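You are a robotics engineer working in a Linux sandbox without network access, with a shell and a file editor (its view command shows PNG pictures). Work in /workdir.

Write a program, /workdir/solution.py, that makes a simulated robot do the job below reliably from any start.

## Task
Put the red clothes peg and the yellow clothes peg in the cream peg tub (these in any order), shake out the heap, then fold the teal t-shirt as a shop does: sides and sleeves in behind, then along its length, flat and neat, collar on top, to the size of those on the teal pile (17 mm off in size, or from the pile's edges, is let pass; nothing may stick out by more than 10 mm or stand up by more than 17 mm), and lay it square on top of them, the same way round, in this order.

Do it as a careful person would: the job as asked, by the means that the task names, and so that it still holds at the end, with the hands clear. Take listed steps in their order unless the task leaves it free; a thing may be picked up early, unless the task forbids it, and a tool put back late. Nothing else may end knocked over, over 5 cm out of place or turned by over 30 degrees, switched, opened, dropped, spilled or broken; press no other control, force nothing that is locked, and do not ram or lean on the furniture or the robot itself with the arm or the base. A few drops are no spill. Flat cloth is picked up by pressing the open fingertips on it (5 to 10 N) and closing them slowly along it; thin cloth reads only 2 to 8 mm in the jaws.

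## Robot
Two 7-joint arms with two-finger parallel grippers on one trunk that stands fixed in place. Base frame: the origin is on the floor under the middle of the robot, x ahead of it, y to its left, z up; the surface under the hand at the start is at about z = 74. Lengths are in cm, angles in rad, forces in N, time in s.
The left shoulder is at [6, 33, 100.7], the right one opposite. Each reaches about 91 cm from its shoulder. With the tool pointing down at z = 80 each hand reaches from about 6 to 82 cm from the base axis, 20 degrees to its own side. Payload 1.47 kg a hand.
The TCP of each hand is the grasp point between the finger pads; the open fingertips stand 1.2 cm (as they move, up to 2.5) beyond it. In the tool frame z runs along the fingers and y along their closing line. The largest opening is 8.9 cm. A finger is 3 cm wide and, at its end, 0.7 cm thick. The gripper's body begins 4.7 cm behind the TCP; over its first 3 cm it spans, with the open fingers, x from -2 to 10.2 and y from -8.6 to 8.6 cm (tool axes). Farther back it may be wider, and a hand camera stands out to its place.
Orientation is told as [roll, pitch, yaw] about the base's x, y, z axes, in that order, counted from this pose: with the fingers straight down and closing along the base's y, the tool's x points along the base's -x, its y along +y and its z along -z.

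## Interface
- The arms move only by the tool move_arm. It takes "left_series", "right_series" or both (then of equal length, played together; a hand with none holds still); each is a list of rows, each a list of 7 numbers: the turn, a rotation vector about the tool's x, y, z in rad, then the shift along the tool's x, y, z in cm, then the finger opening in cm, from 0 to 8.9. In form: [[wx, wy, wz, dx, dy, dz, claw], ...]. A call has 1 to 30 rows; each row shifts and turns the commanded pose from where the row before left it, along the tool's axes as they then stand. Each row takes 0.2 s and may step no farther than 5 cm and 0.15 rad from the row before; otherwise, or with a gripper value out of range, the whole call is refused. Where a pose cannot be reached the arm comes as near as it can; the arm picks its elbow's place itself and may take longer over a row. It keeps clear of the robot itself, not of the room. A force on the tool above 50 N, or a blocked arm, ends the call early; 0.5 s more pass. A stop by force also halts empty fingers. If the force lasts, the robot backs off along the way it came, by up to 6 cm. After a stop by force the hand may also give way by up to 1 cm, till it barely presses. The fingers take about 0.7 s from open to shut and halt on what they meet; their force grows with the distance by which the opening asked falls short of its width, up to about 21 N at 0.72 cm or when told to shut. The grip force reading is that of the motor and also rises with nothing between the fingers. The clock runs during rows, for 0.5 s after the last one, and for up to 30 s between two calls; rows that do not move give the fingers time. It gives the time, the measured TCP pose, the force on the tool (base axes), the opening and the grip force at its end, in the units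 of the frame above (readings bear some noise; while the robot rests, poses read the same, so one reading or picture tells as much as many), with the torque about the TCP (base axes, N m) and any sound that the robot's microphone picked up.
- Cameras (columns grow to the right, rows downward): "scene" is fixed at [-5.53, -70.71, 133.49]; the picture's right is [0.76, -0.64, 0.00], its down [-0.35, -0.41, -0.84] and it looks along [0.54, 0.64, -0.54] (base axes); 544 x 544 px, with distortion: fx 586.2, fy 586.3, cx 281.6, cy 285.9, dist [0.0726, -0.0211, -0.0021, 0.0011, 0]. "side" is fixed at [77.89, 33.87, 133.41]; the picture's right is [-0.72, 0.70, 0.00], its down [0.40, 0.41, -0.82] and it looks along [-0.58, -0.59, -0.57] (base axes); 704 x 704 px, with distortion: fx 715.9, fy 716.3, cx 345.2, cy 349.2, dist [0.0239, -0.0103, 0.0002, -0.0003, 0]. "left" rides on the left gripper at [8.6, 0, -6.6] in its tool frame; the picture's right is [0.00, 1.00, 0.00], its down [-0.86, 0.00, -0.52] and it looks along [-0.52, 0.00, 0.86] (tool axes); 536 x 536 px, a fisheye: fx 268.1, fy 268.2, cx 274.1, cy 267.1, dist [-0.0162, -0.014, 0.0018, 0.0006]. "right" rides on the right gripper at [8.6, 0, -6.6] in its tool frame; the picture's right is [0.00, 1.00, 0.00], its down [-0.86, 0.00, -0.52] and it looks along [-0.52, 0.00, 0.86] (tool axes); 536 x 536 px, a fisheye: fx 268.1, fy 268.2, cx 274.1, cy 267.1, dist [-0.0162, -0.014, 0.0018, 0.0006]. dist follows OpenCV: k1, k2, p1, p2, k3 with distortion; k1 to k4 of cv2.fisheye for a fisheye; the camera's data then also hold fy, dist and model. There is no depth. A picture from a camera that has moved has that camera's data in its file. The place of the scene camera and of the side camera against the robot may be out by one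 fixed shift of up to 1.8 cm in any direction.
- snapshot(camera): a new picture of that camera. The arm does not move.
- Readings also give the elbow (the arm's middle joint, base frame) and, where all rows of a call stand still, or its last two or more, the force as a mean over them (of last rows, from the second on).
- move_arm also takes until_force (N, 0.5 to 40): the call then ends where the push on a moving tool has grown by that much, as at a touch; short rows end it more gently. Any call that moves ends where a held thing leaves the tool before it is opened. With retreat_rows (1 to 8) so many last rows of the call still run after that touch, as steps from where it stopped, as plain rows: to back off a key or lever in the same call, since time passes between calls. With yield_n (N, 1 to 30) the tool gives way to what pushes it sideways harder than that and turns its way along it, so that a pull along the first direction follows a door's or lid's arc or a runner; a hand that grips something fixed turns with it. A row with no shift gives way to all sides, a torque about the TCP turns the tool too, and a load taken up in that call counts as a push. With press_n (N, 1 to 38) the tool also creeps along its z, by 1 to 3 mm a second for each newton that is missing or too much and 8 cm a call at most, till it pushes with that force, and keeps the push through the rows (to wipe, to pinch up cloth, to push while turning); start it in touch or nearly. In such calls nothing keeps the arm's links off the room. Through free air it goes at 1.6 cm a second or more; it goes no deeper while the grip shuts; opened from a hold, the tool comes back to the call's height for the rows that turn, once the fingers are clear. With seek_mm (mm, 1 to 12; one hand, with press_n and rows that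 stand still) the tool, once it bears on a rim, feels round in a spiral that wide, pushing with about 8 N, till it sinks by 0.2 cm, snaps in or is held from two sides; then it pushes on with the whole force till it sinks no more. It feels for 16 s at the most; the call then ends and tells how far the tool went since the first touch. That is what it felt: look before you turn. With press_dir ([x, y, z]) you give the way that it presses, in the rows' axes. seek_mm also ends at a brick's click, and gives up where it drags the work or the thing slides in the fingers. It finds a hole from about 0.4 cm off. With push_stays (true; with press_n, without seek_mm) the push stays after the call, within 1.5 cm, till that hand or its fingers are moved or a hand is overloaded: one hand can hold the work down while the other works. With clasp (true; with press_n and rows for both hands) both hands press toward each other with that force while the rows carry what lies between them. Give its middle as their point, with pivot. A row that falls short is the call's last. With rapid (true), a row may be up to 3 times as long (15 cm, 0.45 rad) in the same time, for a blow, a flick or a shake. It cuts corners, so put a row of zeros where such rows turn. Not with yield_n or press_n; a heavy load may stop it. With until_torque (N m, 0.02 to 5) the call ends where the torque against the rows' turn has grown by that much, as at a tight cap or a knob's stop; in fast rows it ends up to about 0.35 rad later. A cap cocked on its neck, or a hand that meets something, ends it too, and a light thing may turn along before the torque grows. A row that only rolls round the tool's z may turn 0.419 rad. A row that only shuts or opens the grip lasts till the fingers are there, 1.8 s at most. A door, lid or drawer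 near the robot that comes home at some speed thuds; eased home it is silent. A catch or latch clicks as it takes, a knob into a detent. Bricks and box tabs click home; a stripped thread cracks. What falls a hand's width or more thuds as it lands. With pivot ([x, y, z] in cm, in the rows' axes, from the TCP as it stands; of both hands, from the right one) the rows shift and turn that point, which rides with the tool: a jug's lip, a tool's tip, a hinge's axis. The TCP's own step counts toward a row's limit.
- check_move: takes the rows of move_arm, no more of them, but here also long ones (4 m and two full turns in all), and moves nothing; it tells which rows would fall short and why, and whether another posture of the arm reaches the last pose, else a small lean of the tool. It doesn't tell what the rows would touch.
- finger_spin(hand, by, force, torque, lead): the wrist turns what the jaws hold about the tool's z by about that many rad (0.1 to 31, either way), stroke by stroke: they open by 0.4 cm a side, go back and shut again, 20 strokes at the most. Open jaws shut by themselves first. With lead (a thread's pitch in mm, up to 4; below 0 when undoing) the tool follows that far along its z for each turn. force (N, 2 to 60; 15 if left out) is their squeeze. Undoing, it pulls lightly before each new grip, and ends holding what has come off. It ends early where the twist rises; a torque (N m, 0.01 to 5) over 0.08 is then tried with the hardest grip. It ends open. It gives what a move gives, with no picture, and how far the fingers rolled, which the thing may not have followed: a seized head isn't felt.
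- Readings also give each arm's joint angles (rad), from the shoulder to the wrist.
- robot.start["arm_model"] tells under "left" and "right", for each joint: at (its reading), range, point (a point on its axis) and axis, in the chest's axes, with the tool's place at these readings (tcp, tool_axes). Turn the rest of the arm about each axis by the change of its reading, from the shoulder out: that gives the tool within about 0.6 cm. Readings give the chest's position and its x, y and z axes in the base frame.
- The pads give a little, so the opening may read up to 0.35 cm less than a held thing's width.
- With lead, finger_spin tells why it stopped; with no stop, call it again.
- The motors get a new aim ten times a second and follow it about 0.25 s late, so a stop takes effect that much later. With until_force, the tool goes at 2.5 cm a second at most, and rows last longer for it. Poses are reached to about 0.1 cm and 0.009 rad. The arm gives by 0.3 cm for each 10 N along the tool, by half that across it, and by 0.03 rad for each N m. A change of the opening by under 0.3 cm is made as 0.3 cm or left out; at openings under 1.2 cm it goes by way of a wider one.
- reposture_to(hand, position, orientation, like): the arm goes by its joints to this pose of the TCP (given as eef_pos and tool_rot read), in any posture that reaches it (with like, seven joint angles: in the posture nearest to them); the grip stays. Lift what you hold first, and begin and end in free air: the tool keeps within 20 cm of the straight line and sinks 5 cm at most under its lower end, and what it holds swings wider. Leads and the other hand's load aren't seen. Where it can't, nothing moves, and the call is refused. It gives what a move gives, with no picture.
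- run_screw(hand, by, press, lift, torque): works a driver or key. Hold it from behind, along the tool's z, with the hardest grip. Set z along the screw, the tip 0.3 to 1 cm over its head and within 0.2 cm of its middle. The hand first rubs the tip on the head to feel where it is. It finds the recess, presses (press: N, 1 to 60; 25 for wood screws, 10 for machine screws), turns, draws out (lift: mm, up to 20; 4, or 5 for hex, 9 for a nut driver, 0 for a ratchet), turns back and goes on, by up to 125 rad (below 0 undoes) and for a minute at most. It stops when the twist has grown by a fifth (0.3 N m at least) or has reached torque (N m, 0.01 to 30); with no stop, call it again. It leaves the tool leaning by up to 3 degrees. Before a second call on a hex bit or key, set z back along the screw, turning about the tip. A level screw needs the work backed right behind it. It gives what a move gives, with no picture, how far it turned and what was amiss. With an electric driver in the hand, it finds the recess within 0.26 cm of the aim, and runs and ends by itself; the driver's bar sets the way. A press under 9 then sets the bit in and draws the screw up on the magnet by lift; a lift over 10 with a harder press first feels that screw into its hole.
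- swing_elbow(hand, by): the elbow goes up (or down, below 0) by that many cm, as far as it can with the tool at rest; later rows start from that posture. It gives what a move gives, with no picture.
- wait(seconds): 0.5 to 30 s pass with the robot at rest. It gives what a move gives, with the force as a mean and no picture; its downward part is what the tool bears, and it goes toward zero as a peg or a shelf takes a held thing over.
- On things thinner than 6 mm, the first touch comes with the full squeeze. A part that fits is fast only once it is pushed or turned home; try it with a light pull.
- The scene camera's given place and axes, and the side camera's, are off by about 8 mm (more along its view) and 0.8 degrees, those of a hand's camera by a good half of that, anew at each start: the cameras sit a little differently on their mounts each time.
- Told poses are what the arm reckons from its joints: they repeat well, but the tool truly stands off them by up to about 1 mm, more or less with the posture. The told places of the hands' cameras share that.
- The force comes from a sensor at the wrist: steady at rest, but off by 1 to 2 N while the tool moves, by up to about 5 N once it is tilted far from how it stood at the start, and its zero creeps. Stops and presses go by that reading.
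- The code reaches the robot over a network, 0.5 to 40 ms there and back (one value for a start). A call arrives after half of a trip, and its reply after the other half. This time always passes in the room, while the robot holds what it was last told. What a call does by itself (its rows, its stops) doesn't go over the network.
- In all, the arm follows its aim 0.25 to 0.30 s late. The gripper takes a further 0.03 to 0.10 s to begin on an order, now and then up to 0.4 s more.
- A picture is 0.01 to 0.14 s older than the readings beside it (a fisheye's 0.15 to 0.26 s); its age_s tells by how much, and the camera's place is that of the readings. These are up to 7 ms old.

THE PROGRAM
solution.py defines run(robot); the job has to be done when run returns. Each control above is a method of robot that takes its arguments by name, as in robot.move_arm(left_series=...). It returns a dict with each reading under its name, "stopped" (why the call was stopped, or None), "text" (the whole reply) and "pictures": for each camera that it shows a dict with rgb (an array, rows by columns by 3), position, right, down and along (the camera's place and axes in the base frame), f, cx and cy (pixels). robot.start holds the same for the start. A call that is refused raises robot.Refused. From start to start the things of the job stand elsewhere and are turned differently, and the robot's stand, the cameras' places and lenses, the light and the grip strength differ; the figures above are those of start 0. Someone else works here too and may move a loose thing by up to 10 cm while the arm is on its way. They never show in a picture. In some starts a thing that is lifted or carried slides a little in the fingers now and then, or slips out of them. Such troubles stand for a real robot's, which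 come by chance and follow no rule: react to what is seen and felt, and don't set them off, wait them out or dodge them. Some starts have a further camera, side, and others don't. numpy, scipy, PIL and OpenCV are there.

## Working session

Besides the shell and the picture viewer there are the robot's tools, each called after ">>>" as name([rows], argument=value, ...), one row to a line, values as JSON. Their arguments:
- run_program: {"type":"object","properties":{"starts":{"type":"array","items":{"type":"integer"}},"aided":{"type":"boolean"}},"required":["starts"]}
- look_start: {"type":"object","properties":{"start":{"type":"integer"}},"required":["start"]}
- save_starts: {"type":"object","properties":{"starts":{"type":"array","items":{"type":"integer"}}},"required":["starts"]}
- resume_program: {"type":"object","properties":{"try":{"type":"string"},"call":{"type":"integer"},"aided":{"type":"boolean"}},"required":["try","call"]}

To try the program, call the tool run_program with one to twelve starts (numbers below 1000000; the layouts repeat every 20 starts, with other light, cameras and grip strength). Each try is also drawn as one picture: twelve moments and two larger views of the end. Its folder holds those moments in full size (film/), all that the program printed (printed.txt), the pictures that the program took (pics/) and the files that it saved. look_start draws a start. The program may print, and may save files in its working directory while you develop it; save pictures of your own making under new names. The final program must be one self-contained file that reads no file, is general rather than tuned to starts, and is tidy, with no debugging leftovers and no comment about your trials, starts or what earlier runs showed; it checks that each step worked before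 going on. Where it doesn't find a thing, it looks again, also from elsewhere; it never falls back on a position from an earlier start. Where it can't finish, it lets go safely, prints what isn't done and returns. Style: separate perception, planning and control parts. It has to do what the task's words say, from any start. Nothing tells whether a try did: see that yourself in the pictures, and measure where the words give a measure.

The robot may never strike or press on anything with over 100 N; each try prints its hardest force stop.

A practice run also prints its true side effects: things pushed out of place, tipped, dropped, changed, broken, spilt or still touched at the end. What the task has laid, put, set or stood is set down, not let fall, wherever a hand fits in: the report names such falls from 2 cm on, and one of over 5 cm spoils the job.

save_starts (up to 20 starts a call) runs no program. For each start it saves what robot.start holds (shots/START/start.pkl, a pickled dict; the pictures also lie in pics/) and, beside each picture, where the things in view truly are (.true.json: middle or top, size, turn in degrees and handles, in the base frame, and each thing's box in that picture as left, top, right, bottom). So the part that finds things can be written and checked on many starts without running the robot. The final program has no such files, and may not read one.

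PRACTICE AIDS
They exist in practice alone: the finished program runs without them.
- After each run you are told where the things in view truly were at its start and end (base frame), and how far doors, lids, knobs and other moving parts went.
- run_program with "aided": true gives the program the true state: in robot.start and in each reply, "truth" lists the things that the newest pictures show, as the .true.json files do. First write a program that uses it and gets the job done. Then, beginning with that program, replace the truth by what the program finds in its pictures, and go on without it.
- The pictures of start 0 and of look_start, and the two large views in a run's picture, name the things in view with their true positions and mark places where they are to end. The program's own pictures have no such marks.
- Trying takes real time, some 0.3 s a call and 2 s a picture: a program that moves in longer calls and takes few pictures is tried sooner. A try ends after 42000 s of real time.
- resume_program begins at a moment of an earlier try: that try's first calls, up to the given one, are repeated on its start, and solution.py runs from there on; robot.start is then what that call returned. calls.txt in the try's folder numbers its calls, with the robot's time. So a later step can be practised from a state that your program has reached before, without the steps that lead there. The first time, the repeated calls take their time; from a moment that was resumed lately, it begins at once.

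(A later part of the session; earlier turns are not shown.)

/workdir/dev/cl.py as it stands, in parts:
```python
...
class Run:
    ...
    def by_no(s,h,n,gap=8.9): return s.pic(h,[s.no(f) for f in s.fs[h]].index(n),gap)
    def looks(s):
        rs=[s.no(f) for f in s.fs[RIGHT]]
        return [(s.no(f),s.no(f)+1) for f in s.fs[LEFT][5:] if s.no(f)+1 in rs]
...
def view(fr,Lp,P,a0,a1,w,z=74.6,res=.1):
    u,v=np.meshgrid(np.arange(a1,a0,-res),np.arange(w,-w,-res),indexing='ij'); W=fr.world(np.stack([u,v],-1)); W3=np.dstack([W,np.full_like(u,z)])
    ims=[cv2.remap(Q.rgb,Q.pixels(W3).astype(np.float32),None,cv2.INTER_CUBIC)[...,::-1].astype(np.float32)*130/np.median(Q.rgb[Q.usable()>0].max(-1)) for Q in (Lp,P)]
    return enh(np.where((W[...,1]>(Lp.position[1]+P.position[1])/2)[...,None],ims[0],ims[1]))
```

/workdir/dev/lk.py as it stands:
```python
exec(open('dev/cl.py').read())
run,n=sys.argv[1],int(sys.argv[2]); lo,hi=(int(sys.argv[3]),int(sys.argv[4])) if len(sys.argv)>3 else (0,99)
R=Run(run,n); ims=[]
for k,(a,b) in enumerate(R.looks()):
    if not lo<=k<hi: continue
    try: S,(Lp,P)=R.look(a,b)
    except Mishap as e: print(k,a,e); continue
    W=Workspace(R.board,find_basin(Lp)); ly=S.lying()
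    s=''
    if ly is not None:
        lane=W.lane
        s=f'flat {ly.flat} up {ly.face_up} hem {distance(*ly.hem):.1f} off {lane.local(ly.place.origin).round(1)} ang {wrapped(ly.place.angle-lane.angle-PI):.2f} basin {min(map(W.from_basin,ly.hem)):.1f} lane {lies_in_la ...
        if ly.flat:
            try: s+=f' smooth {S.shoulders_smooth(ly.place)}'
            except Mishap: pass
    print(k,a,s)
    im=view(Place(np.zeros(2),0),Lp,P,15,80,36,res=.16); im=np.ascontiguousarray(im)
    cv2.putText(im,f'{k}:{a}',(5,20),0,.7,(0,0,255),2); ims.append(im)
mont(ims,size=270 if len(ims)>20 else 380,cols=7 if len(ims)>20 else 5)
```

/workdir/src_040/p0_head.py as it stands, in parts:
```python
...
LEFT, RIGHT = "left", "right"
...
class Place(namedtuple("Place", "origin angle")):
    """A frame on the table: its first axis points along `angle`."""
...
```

View /workdir/pics/t.png

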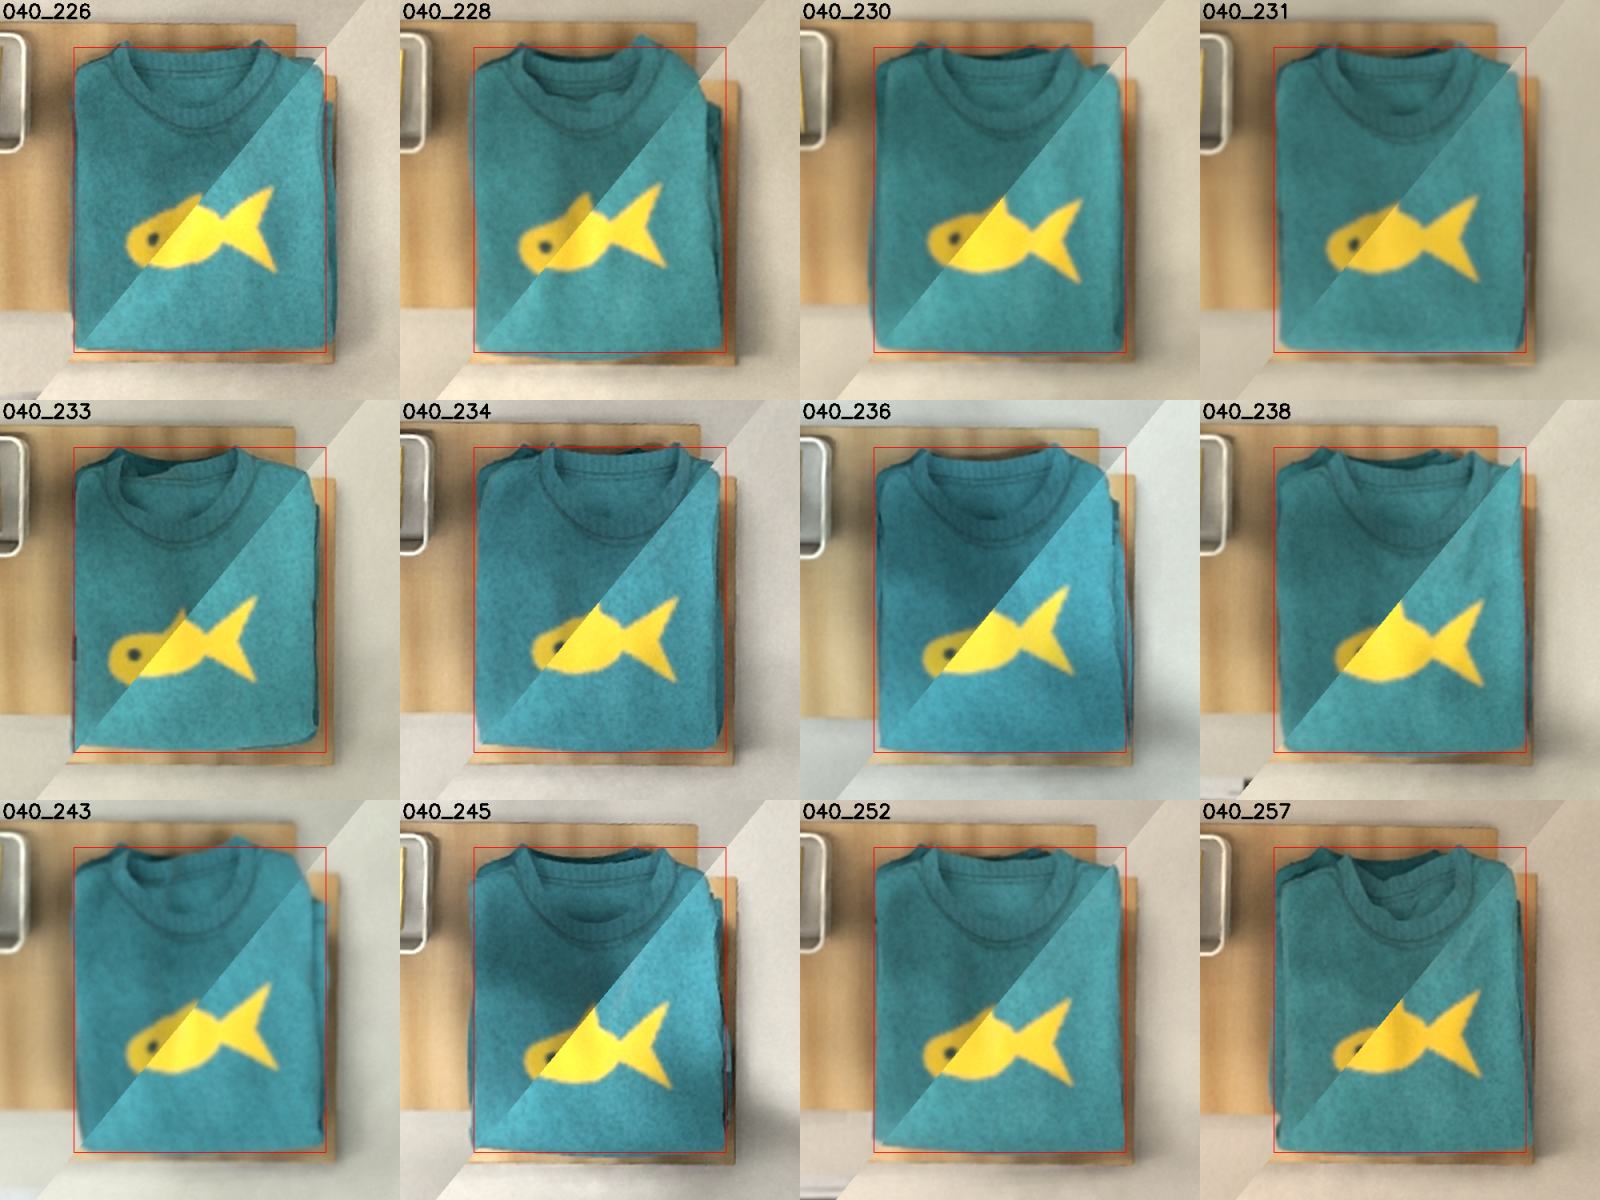

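```bash
cd /workdir && for s in 230 231 236 252; do echo == $s; python dev/lk.py 040 $s; cp pics/t.png pics/t$s.png; done; head -c 1500 runs/040_start231/calls.txt; cat dev/hts.py
```

```text
== 230
0 58 
1 75 flat False up True hem 29.9 off [52.6 -0.9] ang 0.05 basin 7.1 lane False foldable False swing -3.10
2 88 flat False up False hem 30.2 off [47.3 10.1] ang 1.62 basin 13.6 lane False foldable False swing 1.62
3 104 flat True up False hem 30.8 off [68.9  0.1] ang -0.00 basin 11.6 lane True foldable True swing -0.03 smooth True
4 119 flat False up False hem 31.6 off [58.6 -3. ] ang -0.07 basin 10.8 lane False foldable False swing -0.07
5 130 flat True up False hem 30.6 off [69.6 -0.6] ang -0.00 basin 12.7 lane True foldable True swing -0.05 smooth True
6 145 flat False up False hem 31.0 off [59.8 -1.2] ang -0.09 basin 9.9 lane False foldable False swing -0.09
7 157 flat True up False hem 31.2 off [68.8 -0.2] ang 0.05 basin 11.6 lane True foldable True swing -0.01 smooth True
8 171 flat False up False hem 31.2 off [60.2 -0.1] ang 0.02 basin 8.4 lane False foldable False swing 0.02
9 182 flat True up False hem 30.6 off [68.9 -0.4] ang -0.02 basin 12.3 lane True foldable True swing -0.04 smooth True
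10 193 
11 204 
12 216 
13 231 
== 231
0 58 
1 75 flat False up True hem 30.2 off [52.  -0.7] ang 0.08 basin 11.2 lane False foldable False swing -3.14
2 88 flat False up True hem 30.2 off [47.4  9.9] ang 1.60 basin 12.7 lane False foldable False swing -1.62
3 104 flat True up False hem 29.1 off [68.8 -0.2] ang 0.01 basin 7.5 lane True foldable True swing -0.10 smooth True
4 124 
5 142 
6 156 
7 171 flat False up False hem 32.3 off [26.6 -0.9] ang -3.10 basin 25.8 lane False foldable False swing 3.10
8 183 
9 187 
10 201 flat False up True hem 30.0 off [59.5 -0.4] ang -0.02 basin 9.0 lane False foldable False swing 3.04
11 213 flat False up False hem 30.2 off [46.8  9.7] ang 1.58 basin 13.3 lane False foldable False swing 1.50
12 225 flat True up False hem 29.7 off [68.7 -0.2] ang -0.04 basin 7.2 lane True foldable True swing -0.09 smooth True
13 239 flat False up False hem 31.6 off [60.  -0.1] ang -0.01 basin 7.8 lane False foldable False swing -0.09
14 250 flat True up False hem 31.5 off [69.6 -0.2] ang 0.01 basin 6.1 lane True foldable True swing -0.09 smooth True
15 260 
16 270 
17 282 
18 297 
== 236
0 58 
1 75 flat False up True hem 30.2 off [53.1 -2. ] ang 0.01 basin 10.1 lane False foldable False swing -3.13
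2 88 flat False up False hem 30.3 off [46.8 10. ] ang 1.62 basin 12.7 lane False foldable False swing 1.62
3 104 flat True up False hem 30.8 off [68.6 -0. ] ang 0.02 basin 9.3 lane True foldable True swing 0.00 smooth True
4 122 
5 141 
6 155 flat False up False hem 26.6 off [ 43.  -14.3] ang -0.97 basin 29.3 lane False foldable False swing -0.97
7 168 flat False up False hem 26.3 off [68.2 -0.6] ang -0.02 basin 12.1 lane True foldable False swing -0.02
8 185 
9 200 
10 214 
11 227 
12 240 flat False up False hem 30.6 off [58.4 -0.1] ang -0.05 basin 7.8 lane False foldable False swing -0.05
13 251 flat True up False hem 30.0 off [69.4  0. ] ang 0.03 basin 9.8 lane True foldable True swing -0.00 smooth True
14 262 
15 273 
16 284 
17 299 
== 252
0 58 
1 76 flat False up True hem 30.0 off [52.2 -1.5] ang 0.04 basin 16.9 lane False foldable False swing -3.10
2 89 flat False up False hem 29.3 off [46.7 10.2] ang 1.62 basin 13.1 lane False foldable False swing 1.62
3 104 flat True up False hem 29.0 off [67.9  0.1] ang 0.04 basin 7.9 lane True foldable True swing 0.01 smooth True
4 120 flat False up False hem 31.2 off [58.3 -2.7] ang -0.05 basin 12.1 lane False foldable False swing -0.05
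5 131 flat True up False hem 32.0 off [68.4 -0. ] ang 0.08 basin 6.6 lane True foldable True swing 0.01 smooth True
6 146 flat False up False hem 31.4 off [59.7 -2.1] ang 0.04 basin 11.8 lane False foldable False swing 0.04
7 158 flat True up False hem 30.8 off [69.  -0.3] ang -0.01 basin 7.2 lane True foldable True swing -0.04 smooth True
8 169 
9 180 
10 193 
11 208 
1 2.2 s move_arm
2 2.2 s snapshot
3 2.2 s snapshot
4 4.4 s move_arm
5 4.4 s snapshot
6 4.4 s snapshot
7 5.7 s move_arm
8 5.7 s snapshot
9 5.7 s snapshot
10 8.3 s move_arm
11 8.3 s snapshot
12 8.3 s snapshot
13 11.8 s move_arm
14 11.8 s snapshot
15 13.2 s move_arm
16 13.2 s snapshot
17 15.8 s move_arm
18 15.8 s snapshot
19 17.1 s move_arm
20 19.0 s move_arm
21 20.2 s move_arm
22 21.3 s move_arm
23 21.4 s snapshot
24 23.6 s move_arm
25 24.8 s move_arm
26 26.6 s move_arm
27 27.5 s move_arm
28 28.8 s move_arm
29 30.2 s move_arm
30 30.2 s snapshot
31 32.3 s move_arm
32 32.3 s snapshot
33 34.5 s move_arm
34 34.5 s snapshot
35 35.9 s move_arm
36 37.8 s move_arm
37 39.0 s move_arm
38 40.1 s move_arm
39 40.1 s snapshot
40 42.2 s move_arm
41 43.4 s move_arm
42 45.2 s move_arm
43 46.2 s move_arm
44 47.3 s move_arm
45 49.5 s move_arm
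46 49.5 s snapshot
47 53.1 s move_arm
48 55.7 s reposture_to
49 55.7 s snapshot
50 55.7 s snapshot
51 58.2 s move_arm
52 59.4 s move_arm
53 62.3 s move_arm
54 69.7 s move_arm
55 72.5 s move_arm
56 76.7 s move_arm
57 82.4 s move_arm
58 86.6 s move_arm
59 88.3 s move_arm
60 90.7 s move_arm
61 90.7 s snapshot
62 90.7 s snapshot
63 93.5 s move_arm
64 94.8 s move_arm
65 97.0 s move_arm
66 99.0 s move_arm
67 102.6 s move_arm
68 106.0 s move_arm
69 108.3 s move_arm
70 110.5 s move_arm
71 110.5 s snapshot
72 110.5 s snapshot
73 112.3 s move_arm
74 114.2 s move_arm
75 116.4 s move_arm
76 118.3 s move_arm
77 122.5 s move_arm
78 126.8 s move_arm
79 129.8 s move_arm
80 """hts.py run: height of the stack's highest part above the pile's top, by stereo from the two corner views"""
exec(open('/workdir/dev/cl.py').read())
from scipy.ndimage import median_filter
def hmap(Ps,fr,zs):
    res=.1; u,v=np.meshgrid(np.arange(13,-13,-res),np.arange(11,-11,-res),indexing='ij'); w=fr.world(np.stack([u,v],-1)); C=[]
    G=[np.log(cv2.GaussianBlur(P.rgb.astype(np.float32).mean(-1),(0,0),.9)+8) for P in Ps]
    for z in zs:
        I=[cv2.remap(g,P.pixels(np.dstack([w,np.full_like(u,z)])).astype(np.float32),None,cv2.INTER_LINEAR) for P,g in zip(Ps,G)]
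        I=[i-cv2.GaussianBlur(i,(0,0),7) for i in I]; B=lambda x:cv2.GaussianBlur(x,(0,0),7)
        C.append(B(I[0]*I[1])/np.sqrt(B(I[0]**2)*B(I[1]**2)+1e-9))
    C=np.array(C); H=median_filter(zs[C.argmax(0)],11); q=C.max(0)
    return H,(abs(u)<10.3)&(abs(v)<8.3)&(q>.55)
def report(name,first,last,fr,truth=None):
    H0,g0=hmap(first,fr,np.arange(77,81,.1)); H,g=hmap(last,fr,np.arange(79,84.5,.1)); b=np.median(H0[g0])
    print(f'{name} pile {b:.1f} | stack above it: median {np.median(H[g])-b:.1f} p90 {np.percentile(H[g],90)-b:.1f} p98 {np.percentile(H[g],98)-b:.1f}',f'| truth {truth-79:.1f}' if truth else '',flush=True)
    im=cv2.applyColorMap(np.clip((H-b-1)/3.5*255,0,255).astype(np.uint8),cv2.COLORMAP_JET); im[~g]=0; cv2.putText(im,name,(3,18),0,.6,(255,255,255),2); return im
run=sys.argv[1]; ims=[]
for d in sorted(glob.glob(f'runs/{run}_start*')):
    n=d.split('start')[1]
    if os.path.exists(d+'/log.txt'):
        fs=[f for f in sorted(glob.glob(d+'/v*_right.pkl')) if 'trace_pile' in pk(f)['where']]; fr=Place(*pk(sorted(glob.glob(d+'/p*.pk'))[-1])['pile'][0])
        ims.append(report(n,[pic(f)[0] for f in fs[:2]],[pic(f)[0] for f in fs[-2:]],fr,[t for t in pk(fs[-1])['truth'] if t['name']=='teal t-shirt'][0]['top_z']))
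    else:
        R=Run(run,n); D=[json.load(open(f[:-4]+'.json')) for f in R.fs[RIGHT]]
        tr=[k for k in range(6,len(D)-1) if abs(D[k]['position'][2]-108)<.5 and abs(D[k+1]['position'][2]-108)<.5 and distance(D[k]['position'],D[k+1]['position'])>20 and abs(D[k]['right'][1])<.5]
        k0=[k for k in tr if abs(D[k-1]['position'][2]-112)<.5][-1]; P=R.pic(RIGHT,k0-1); fr=find_pile(P,find_board(P)).place
        ims.append(report(n,[R.pic(RIGHT,k0),R.pic(RIGHT,k0+1)],[R.pic(RIGHT,tr[-1]),R.pic(RIGHT,tr[-1]+1)],fr))
mont(ims,size=300,cols=6)
```

View /workdir/pics/t231.png

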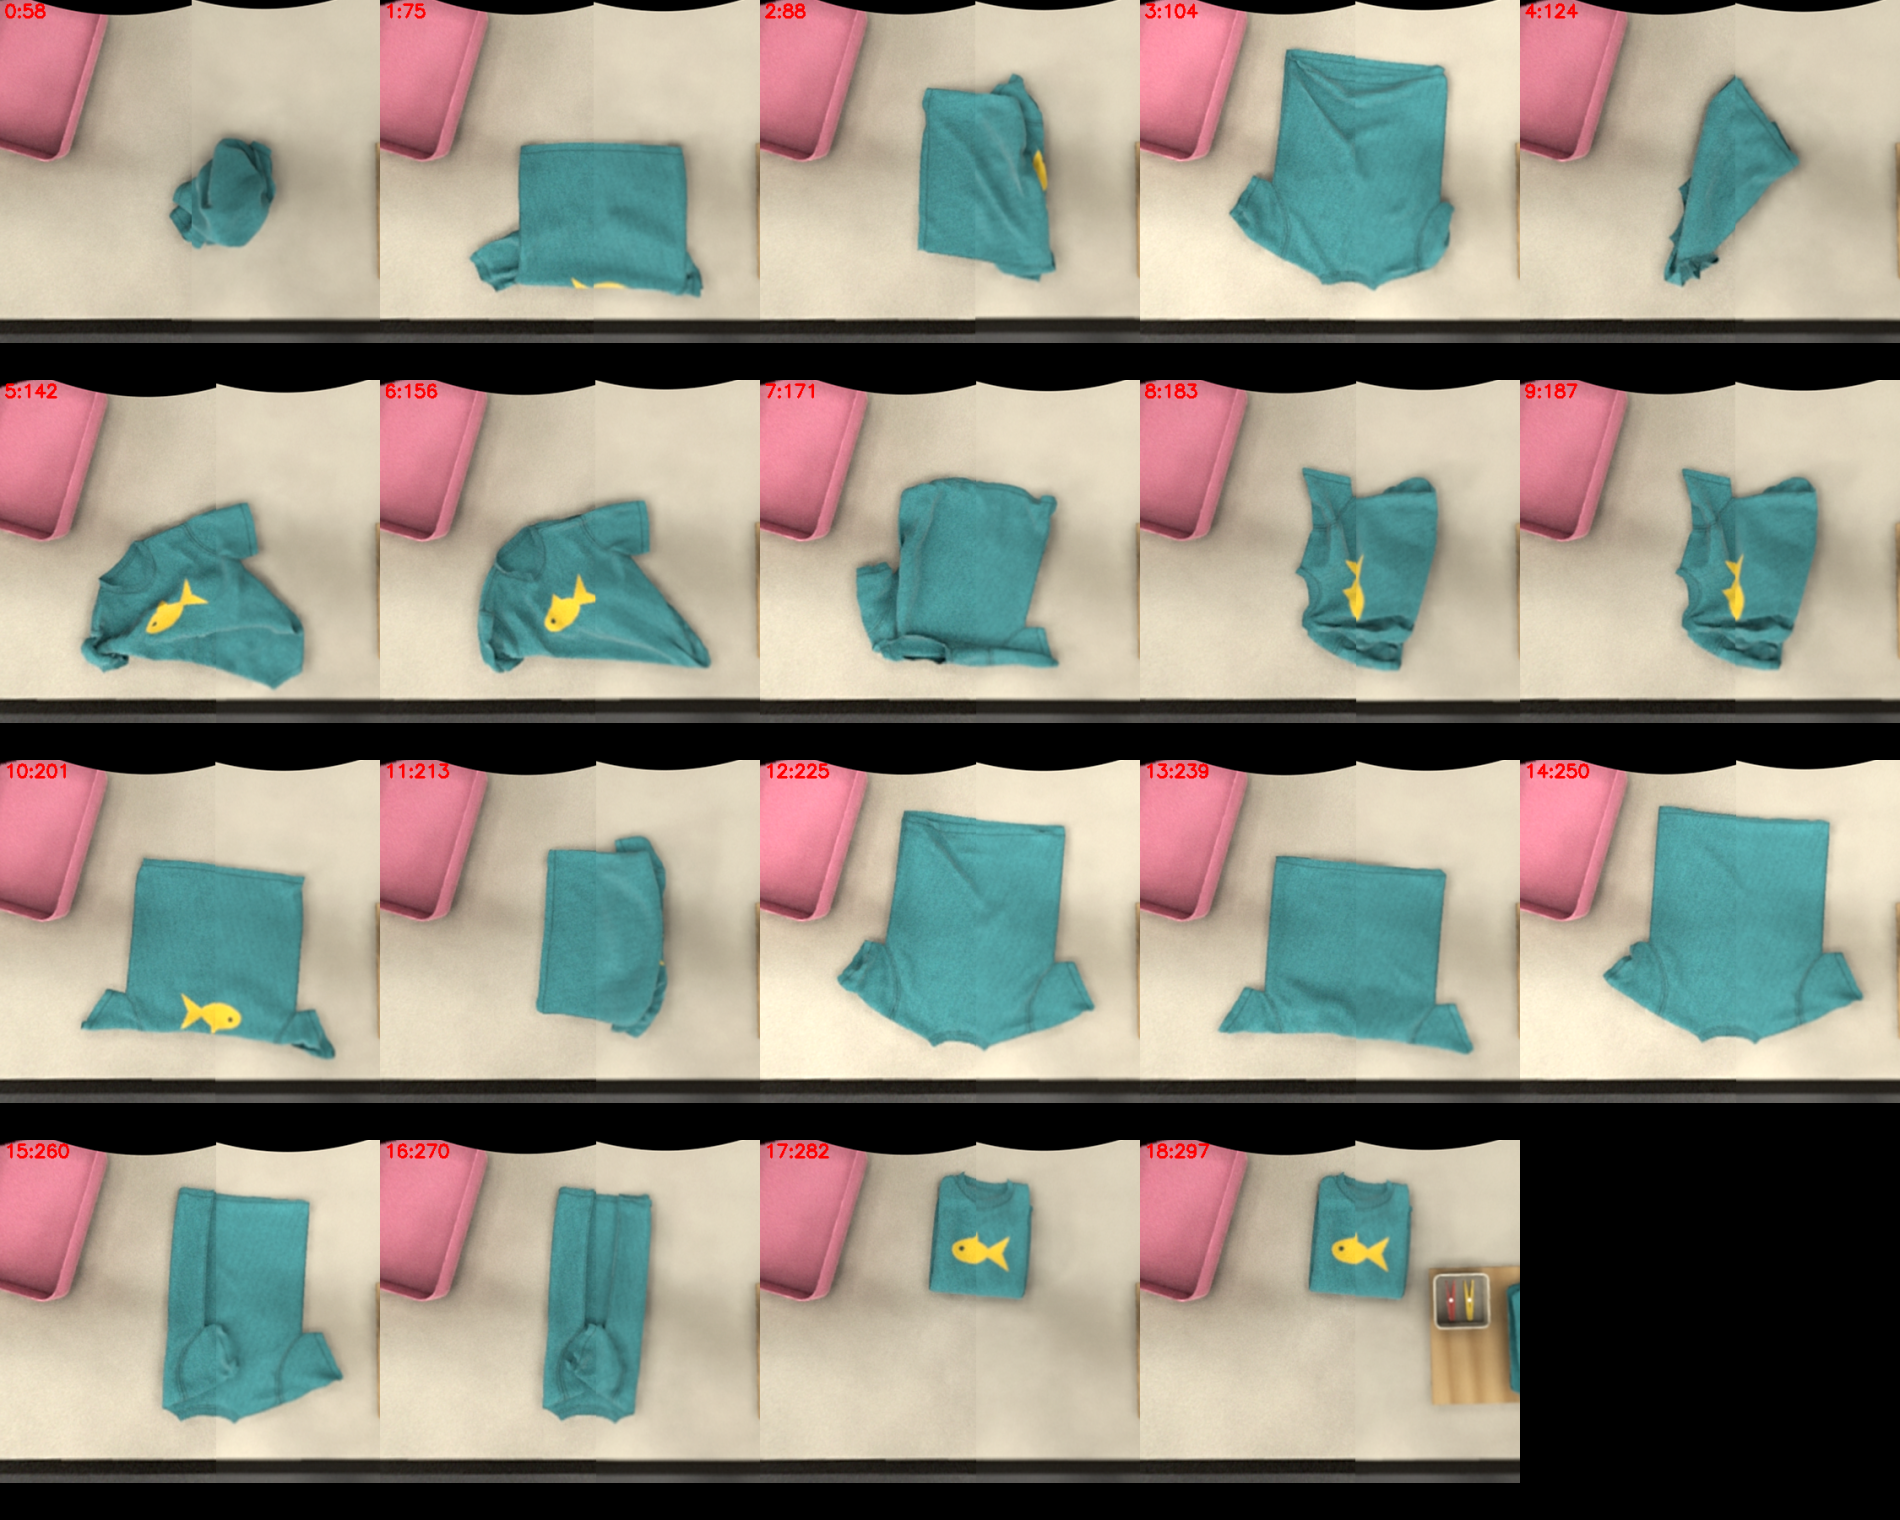

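View /workdir/pics/t236.png

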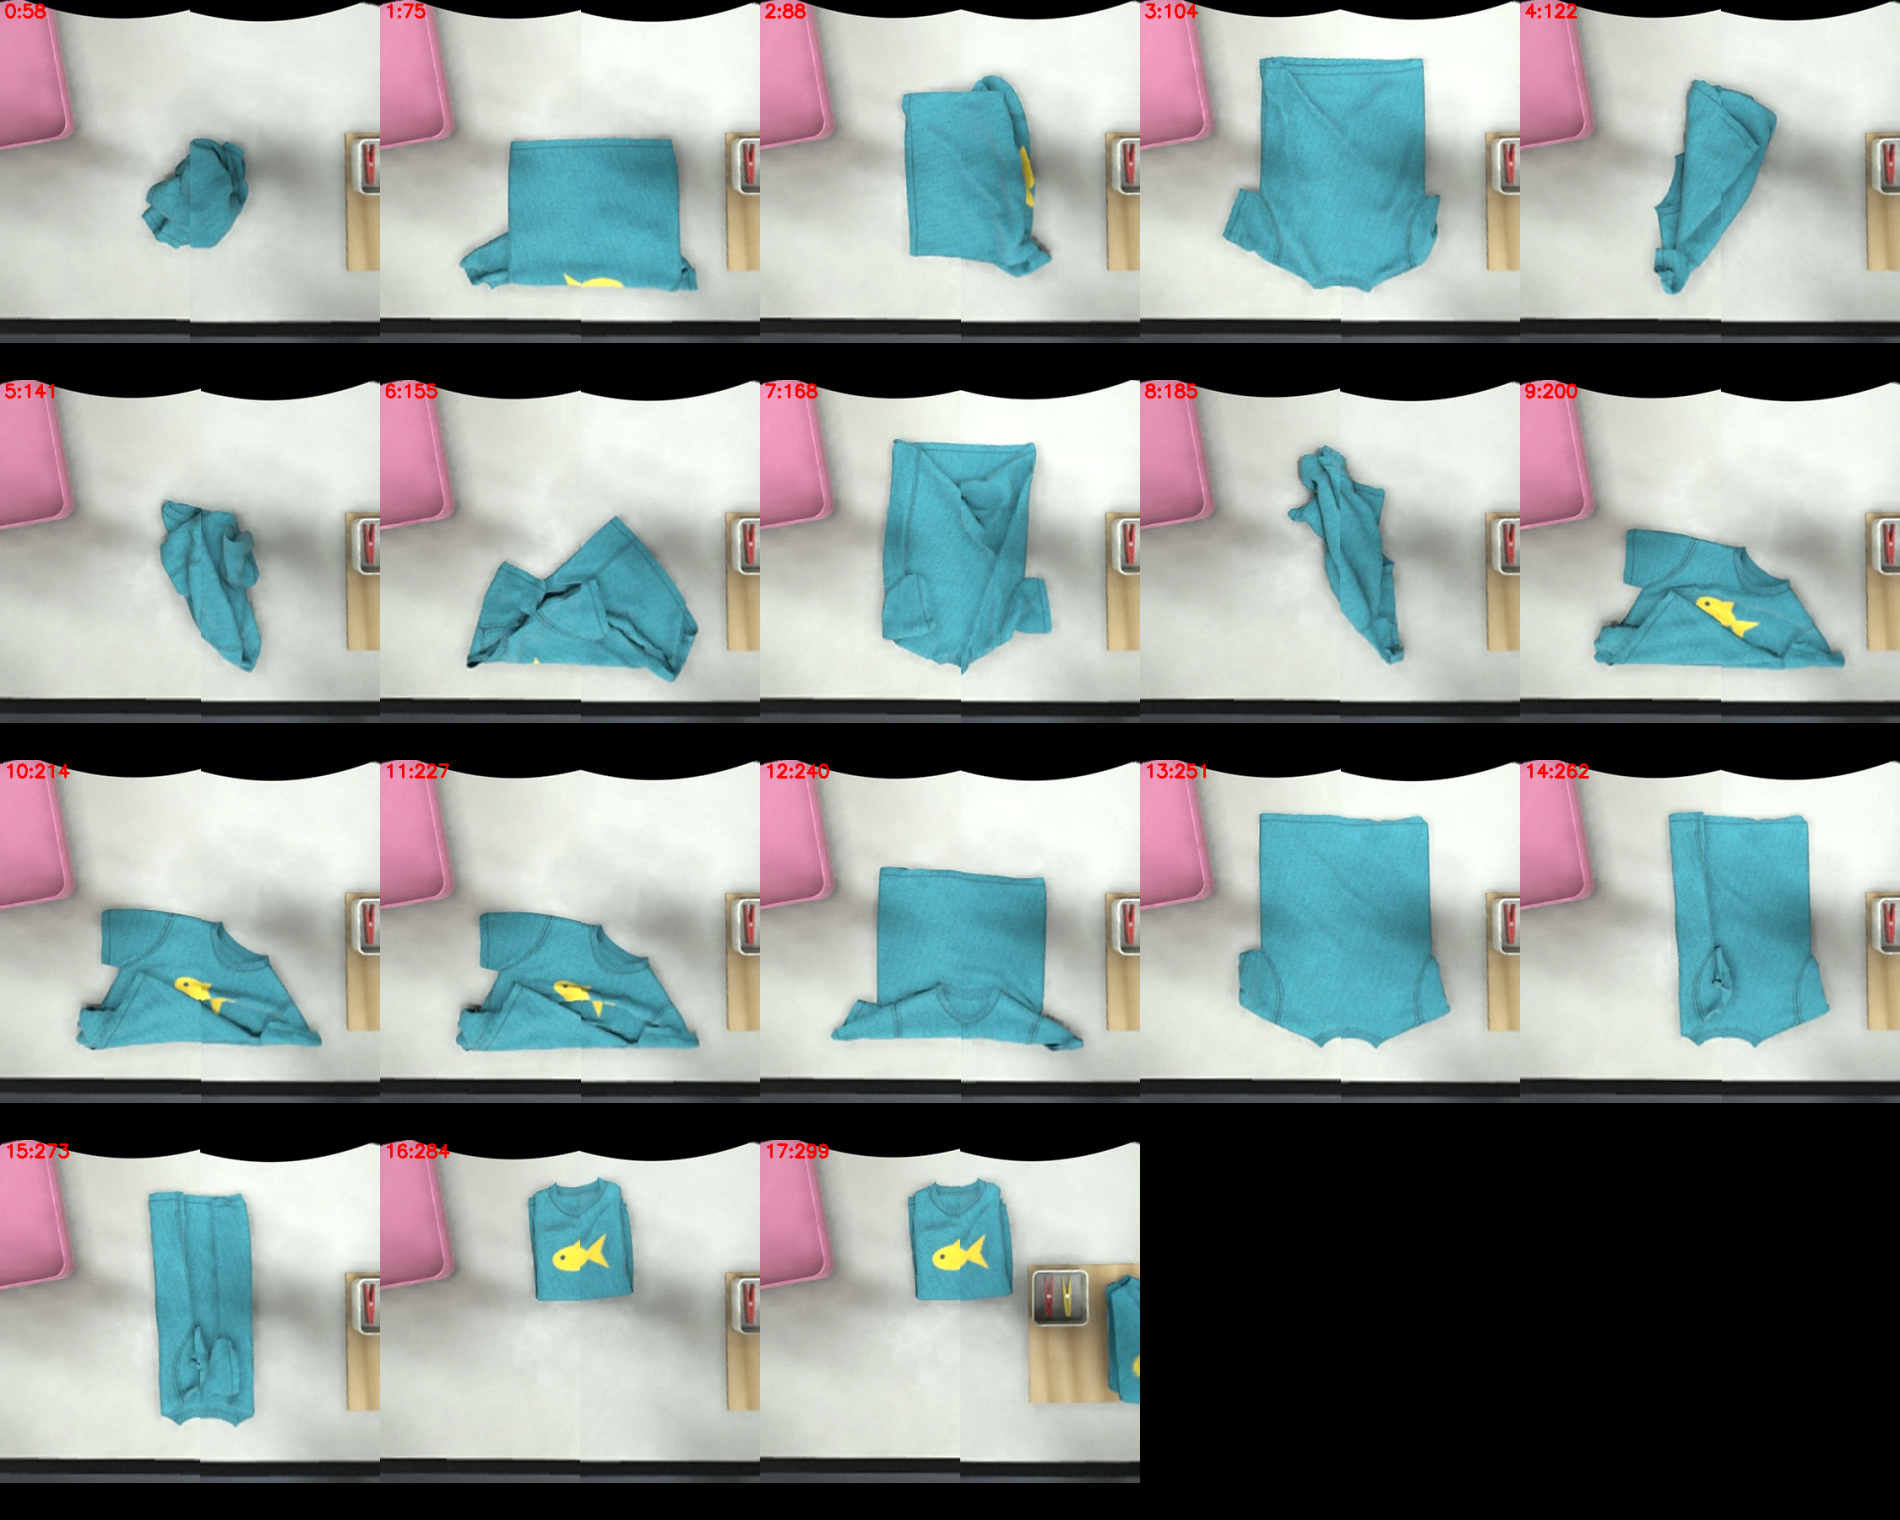

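```bash
cd /workdir && python dev/hts.py 040; cp pics/t.png pics/th.png; cat > dev/all40.py <<'EOF'
exec(open('dev/cl.py').read())
ims=[]
for n in sys.argv[2:]:
    R=Run(sys.argv[1],n); row=[]
    for k,(a,b) in enumerate(R.looks()):
        Lp,P=R.by_no(LEFT,a),R.by_no(RIGHT,b)
        im=np.ascontiguousarray(view(Place(np.zeros(2),0),Lp,P,18,78,30,res=.42)); cv2.putText(im,f'{n}:{a}',(2,12),0,.4,(0,0,255),1); row.append(im)
    row+= [np.zeros_like(row[0])]*(14-len(row)); ims.append(np.hstack(row[:14]))
cv2.imwrite('pics/t.png',np.vstack(ims))
EOF
python dev/all40.py 040 226 228 230 233 234 238 243 245 252 257
```

```text
226 pile 78.3 | stack above it: median 2.7 p90 3.3 p98 3.6 
228 pile 78.1 | stack above it: median 2.8 p90 3.3 p98 3.4 
230 pile 78.0 | stack above it: median 2.7 p90 3.0 p98 4.4 
231 pile 78.3 | stack above it: median 2.8 p90 3.1 p98 3.3 
233 pile 78.6 | stack above it: median 2.9 p90 3.3 p98 3.6 
234 pile 78.5 | stack above it: median 3.0 p90 3.4 p98 3.6 
236 pile 78.7 | stack above it: median 3.0 p90 3.4 p98 3.5 
238 pile 78.4 | stack above it: median 2.9 p90 3.6 p98 5.3 
243 pile 78.3 | stack above it: median 2.9 p90 3.3 p98 3.5 
245 pile 78.2 | stack above it: median 2.8 p90 3.5 p98 4.3 
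252 pile 78.3 | stack above it: median 2.9 p90 3.3 p98 3.6 
257 pile 78.8 | stack above it: median 2.7 p90 3.3 p98 4.2 
```

View /workdir/pics/t.png

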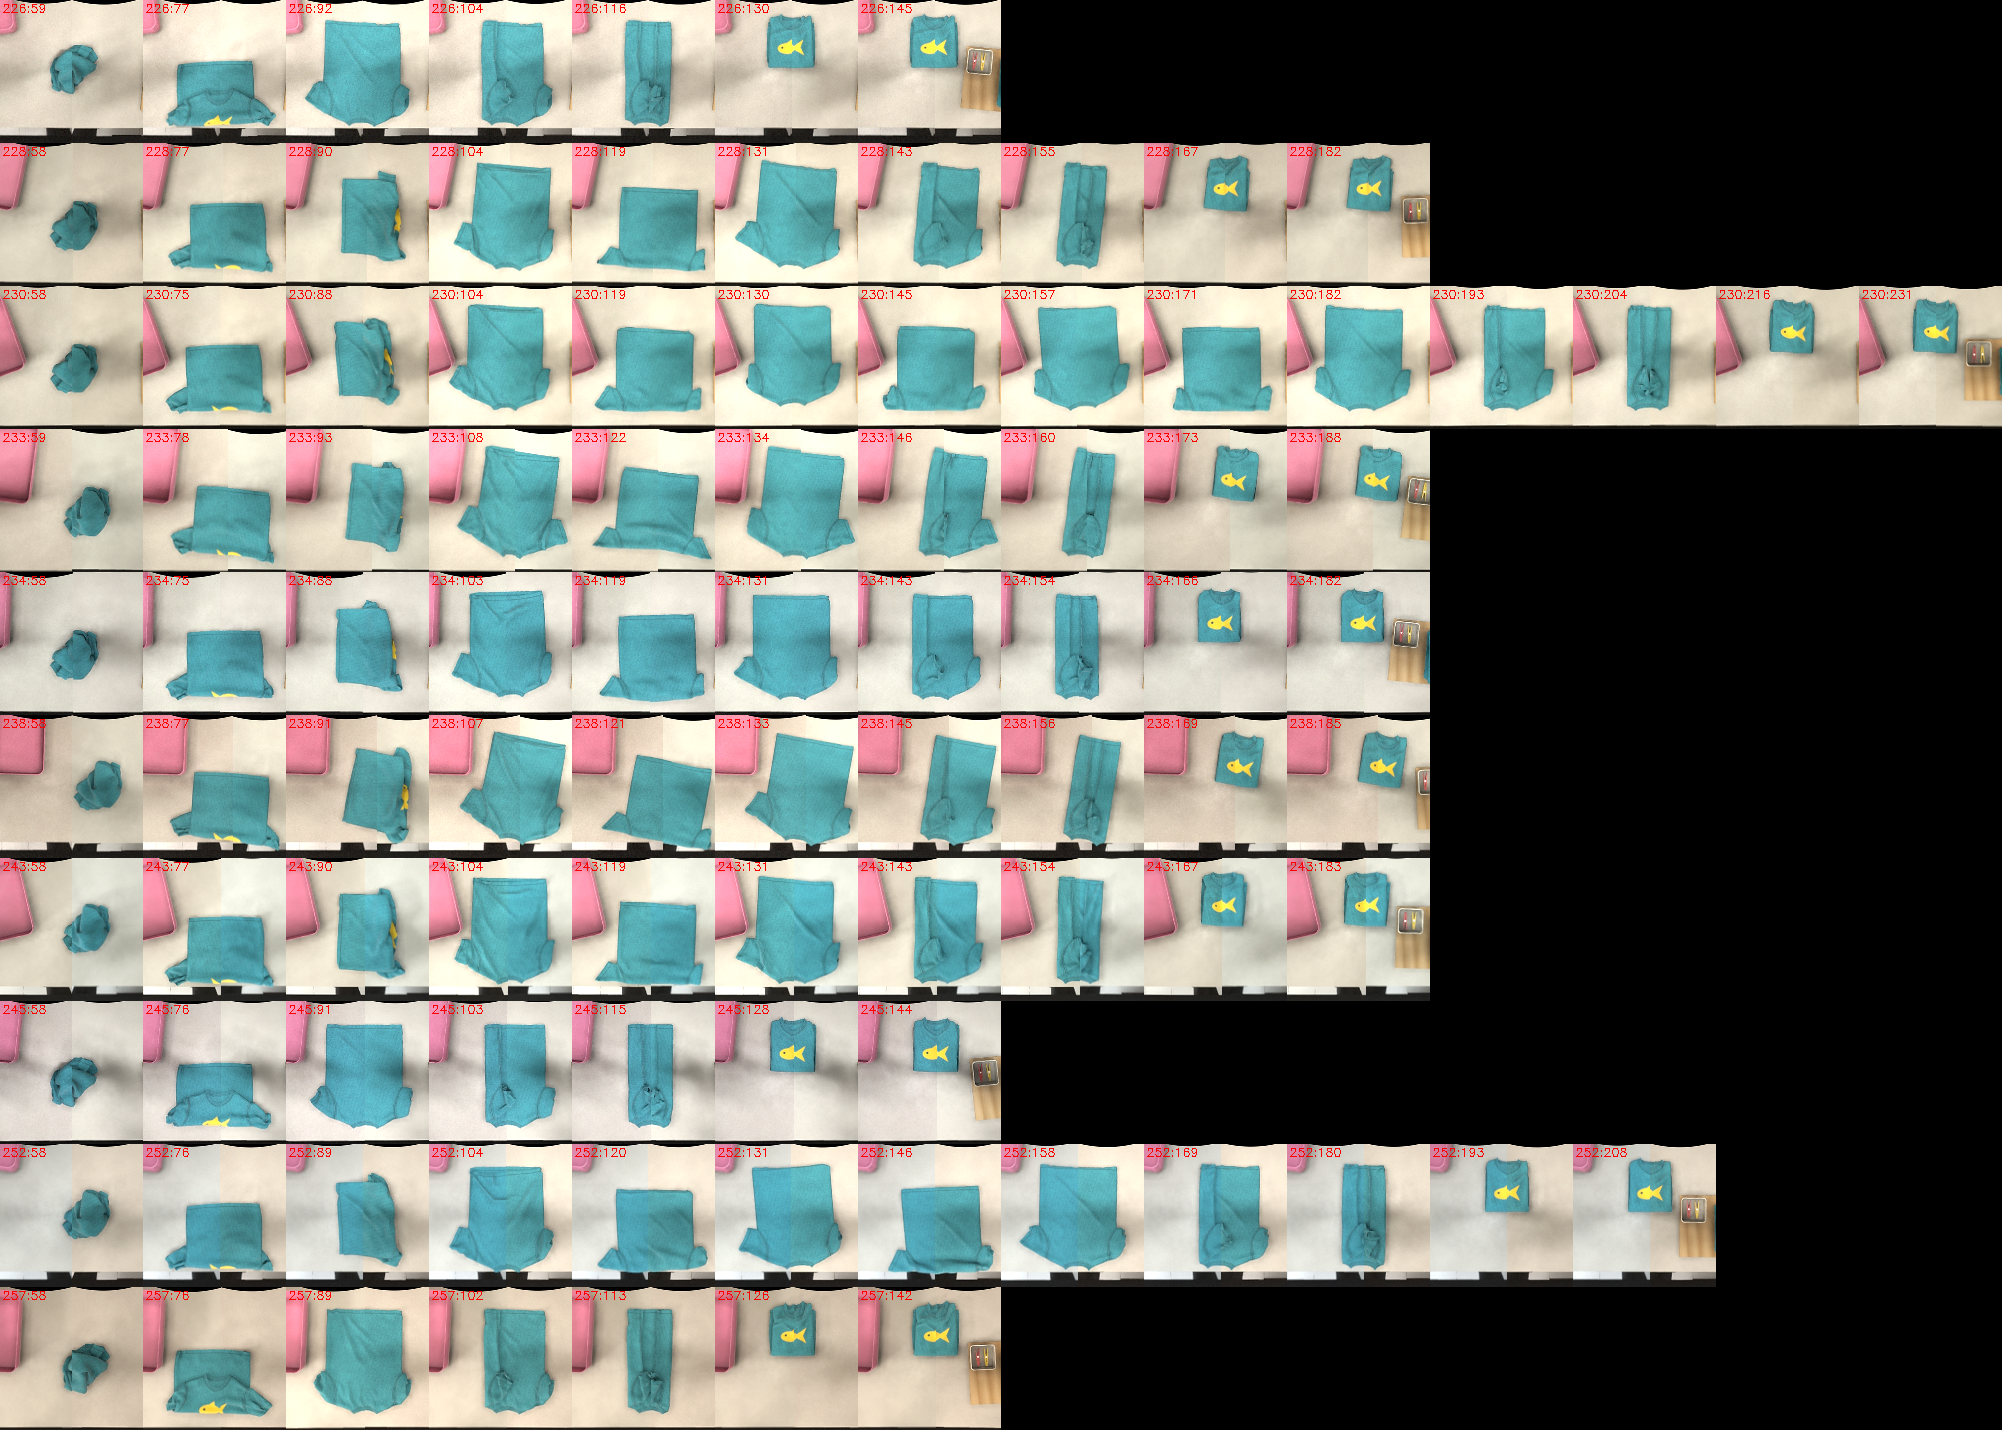

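View /workdir/runs/040_start226/film.png

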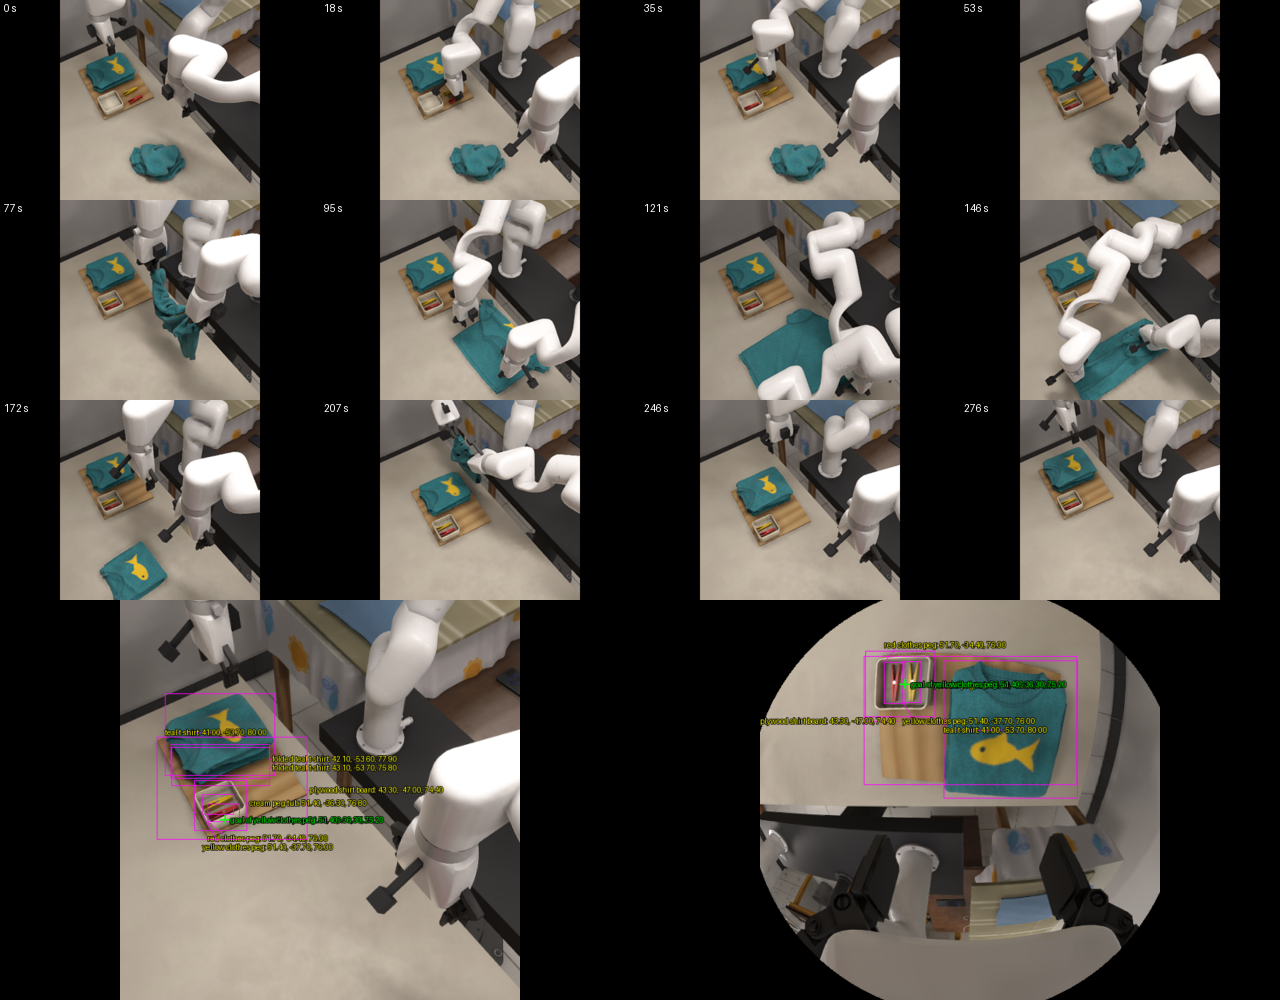

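```bash
cd /workdir && python dev/hts.py 038; cp pics/t.png pics/th38.png; python - <<'EOF'
import cv2,numpy as np
a,b=cv2.imread('/workdir/pics/th.png'),cv2.imread('/workdir/pics/th38.png'); cv2.imwrite('/workdir/pics/t.png',np.vstack([a,b]))
EOF
ls runs/040_start238/film
```

```text
200 pile 78.3 | stack above it: median 2.7 p90 3.0 p98 4.8 | truth 2.9
201 pile 79.1 | stack above it: median 2.8 p90 3.2 p98 3.3 | truth 2.7
202 pile 78.2 | stack above it: median 2.6 p90 3.3 p98 5.8 | truth 2.9
203 pile 78.4 | stack above it: median 2.7 p90 3.1 p98 3.7 | truth 2.8
204 pile 78.2 | stack above it: median 2.8 p90 3.2 p98 4.4 | truth 2.6
205 pile 78.2 | stack above it: median 2.9 p90 3.4 p98 3.6 | truth 3.0
207 pile 78.3 | stack above it: median 2.7 p90 3.2 p98 4.4 | truth 2.8
209 pile 78.5 | stack above it: median 2.9 p90 3.5 p98 4.2 | truth 3.0
212 pile 78.9 | stack above it: median 2.5 p90 2.7 p98 2.9 | truth 2.5
215 pile 78.5 | stack above it: median 2.8 p90 3.0 p98 3.1 | truth 2.5
217 pile 78.5 | stack above it: median 2.5 p90 3.0 p98 3.1 | truth 2.7
219 pile 78.5 | stack above it: median 2.7 p90 3.1 p98 4.6 | truth 2.7
00_0s.png
01_19s.png
02_42s.png
03_62s.png
04_86s.png
05_105s.png
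06_134s.png
07_167s.png
08_198s.png
09_234s.png
10_292s.png
11_327s.png
```

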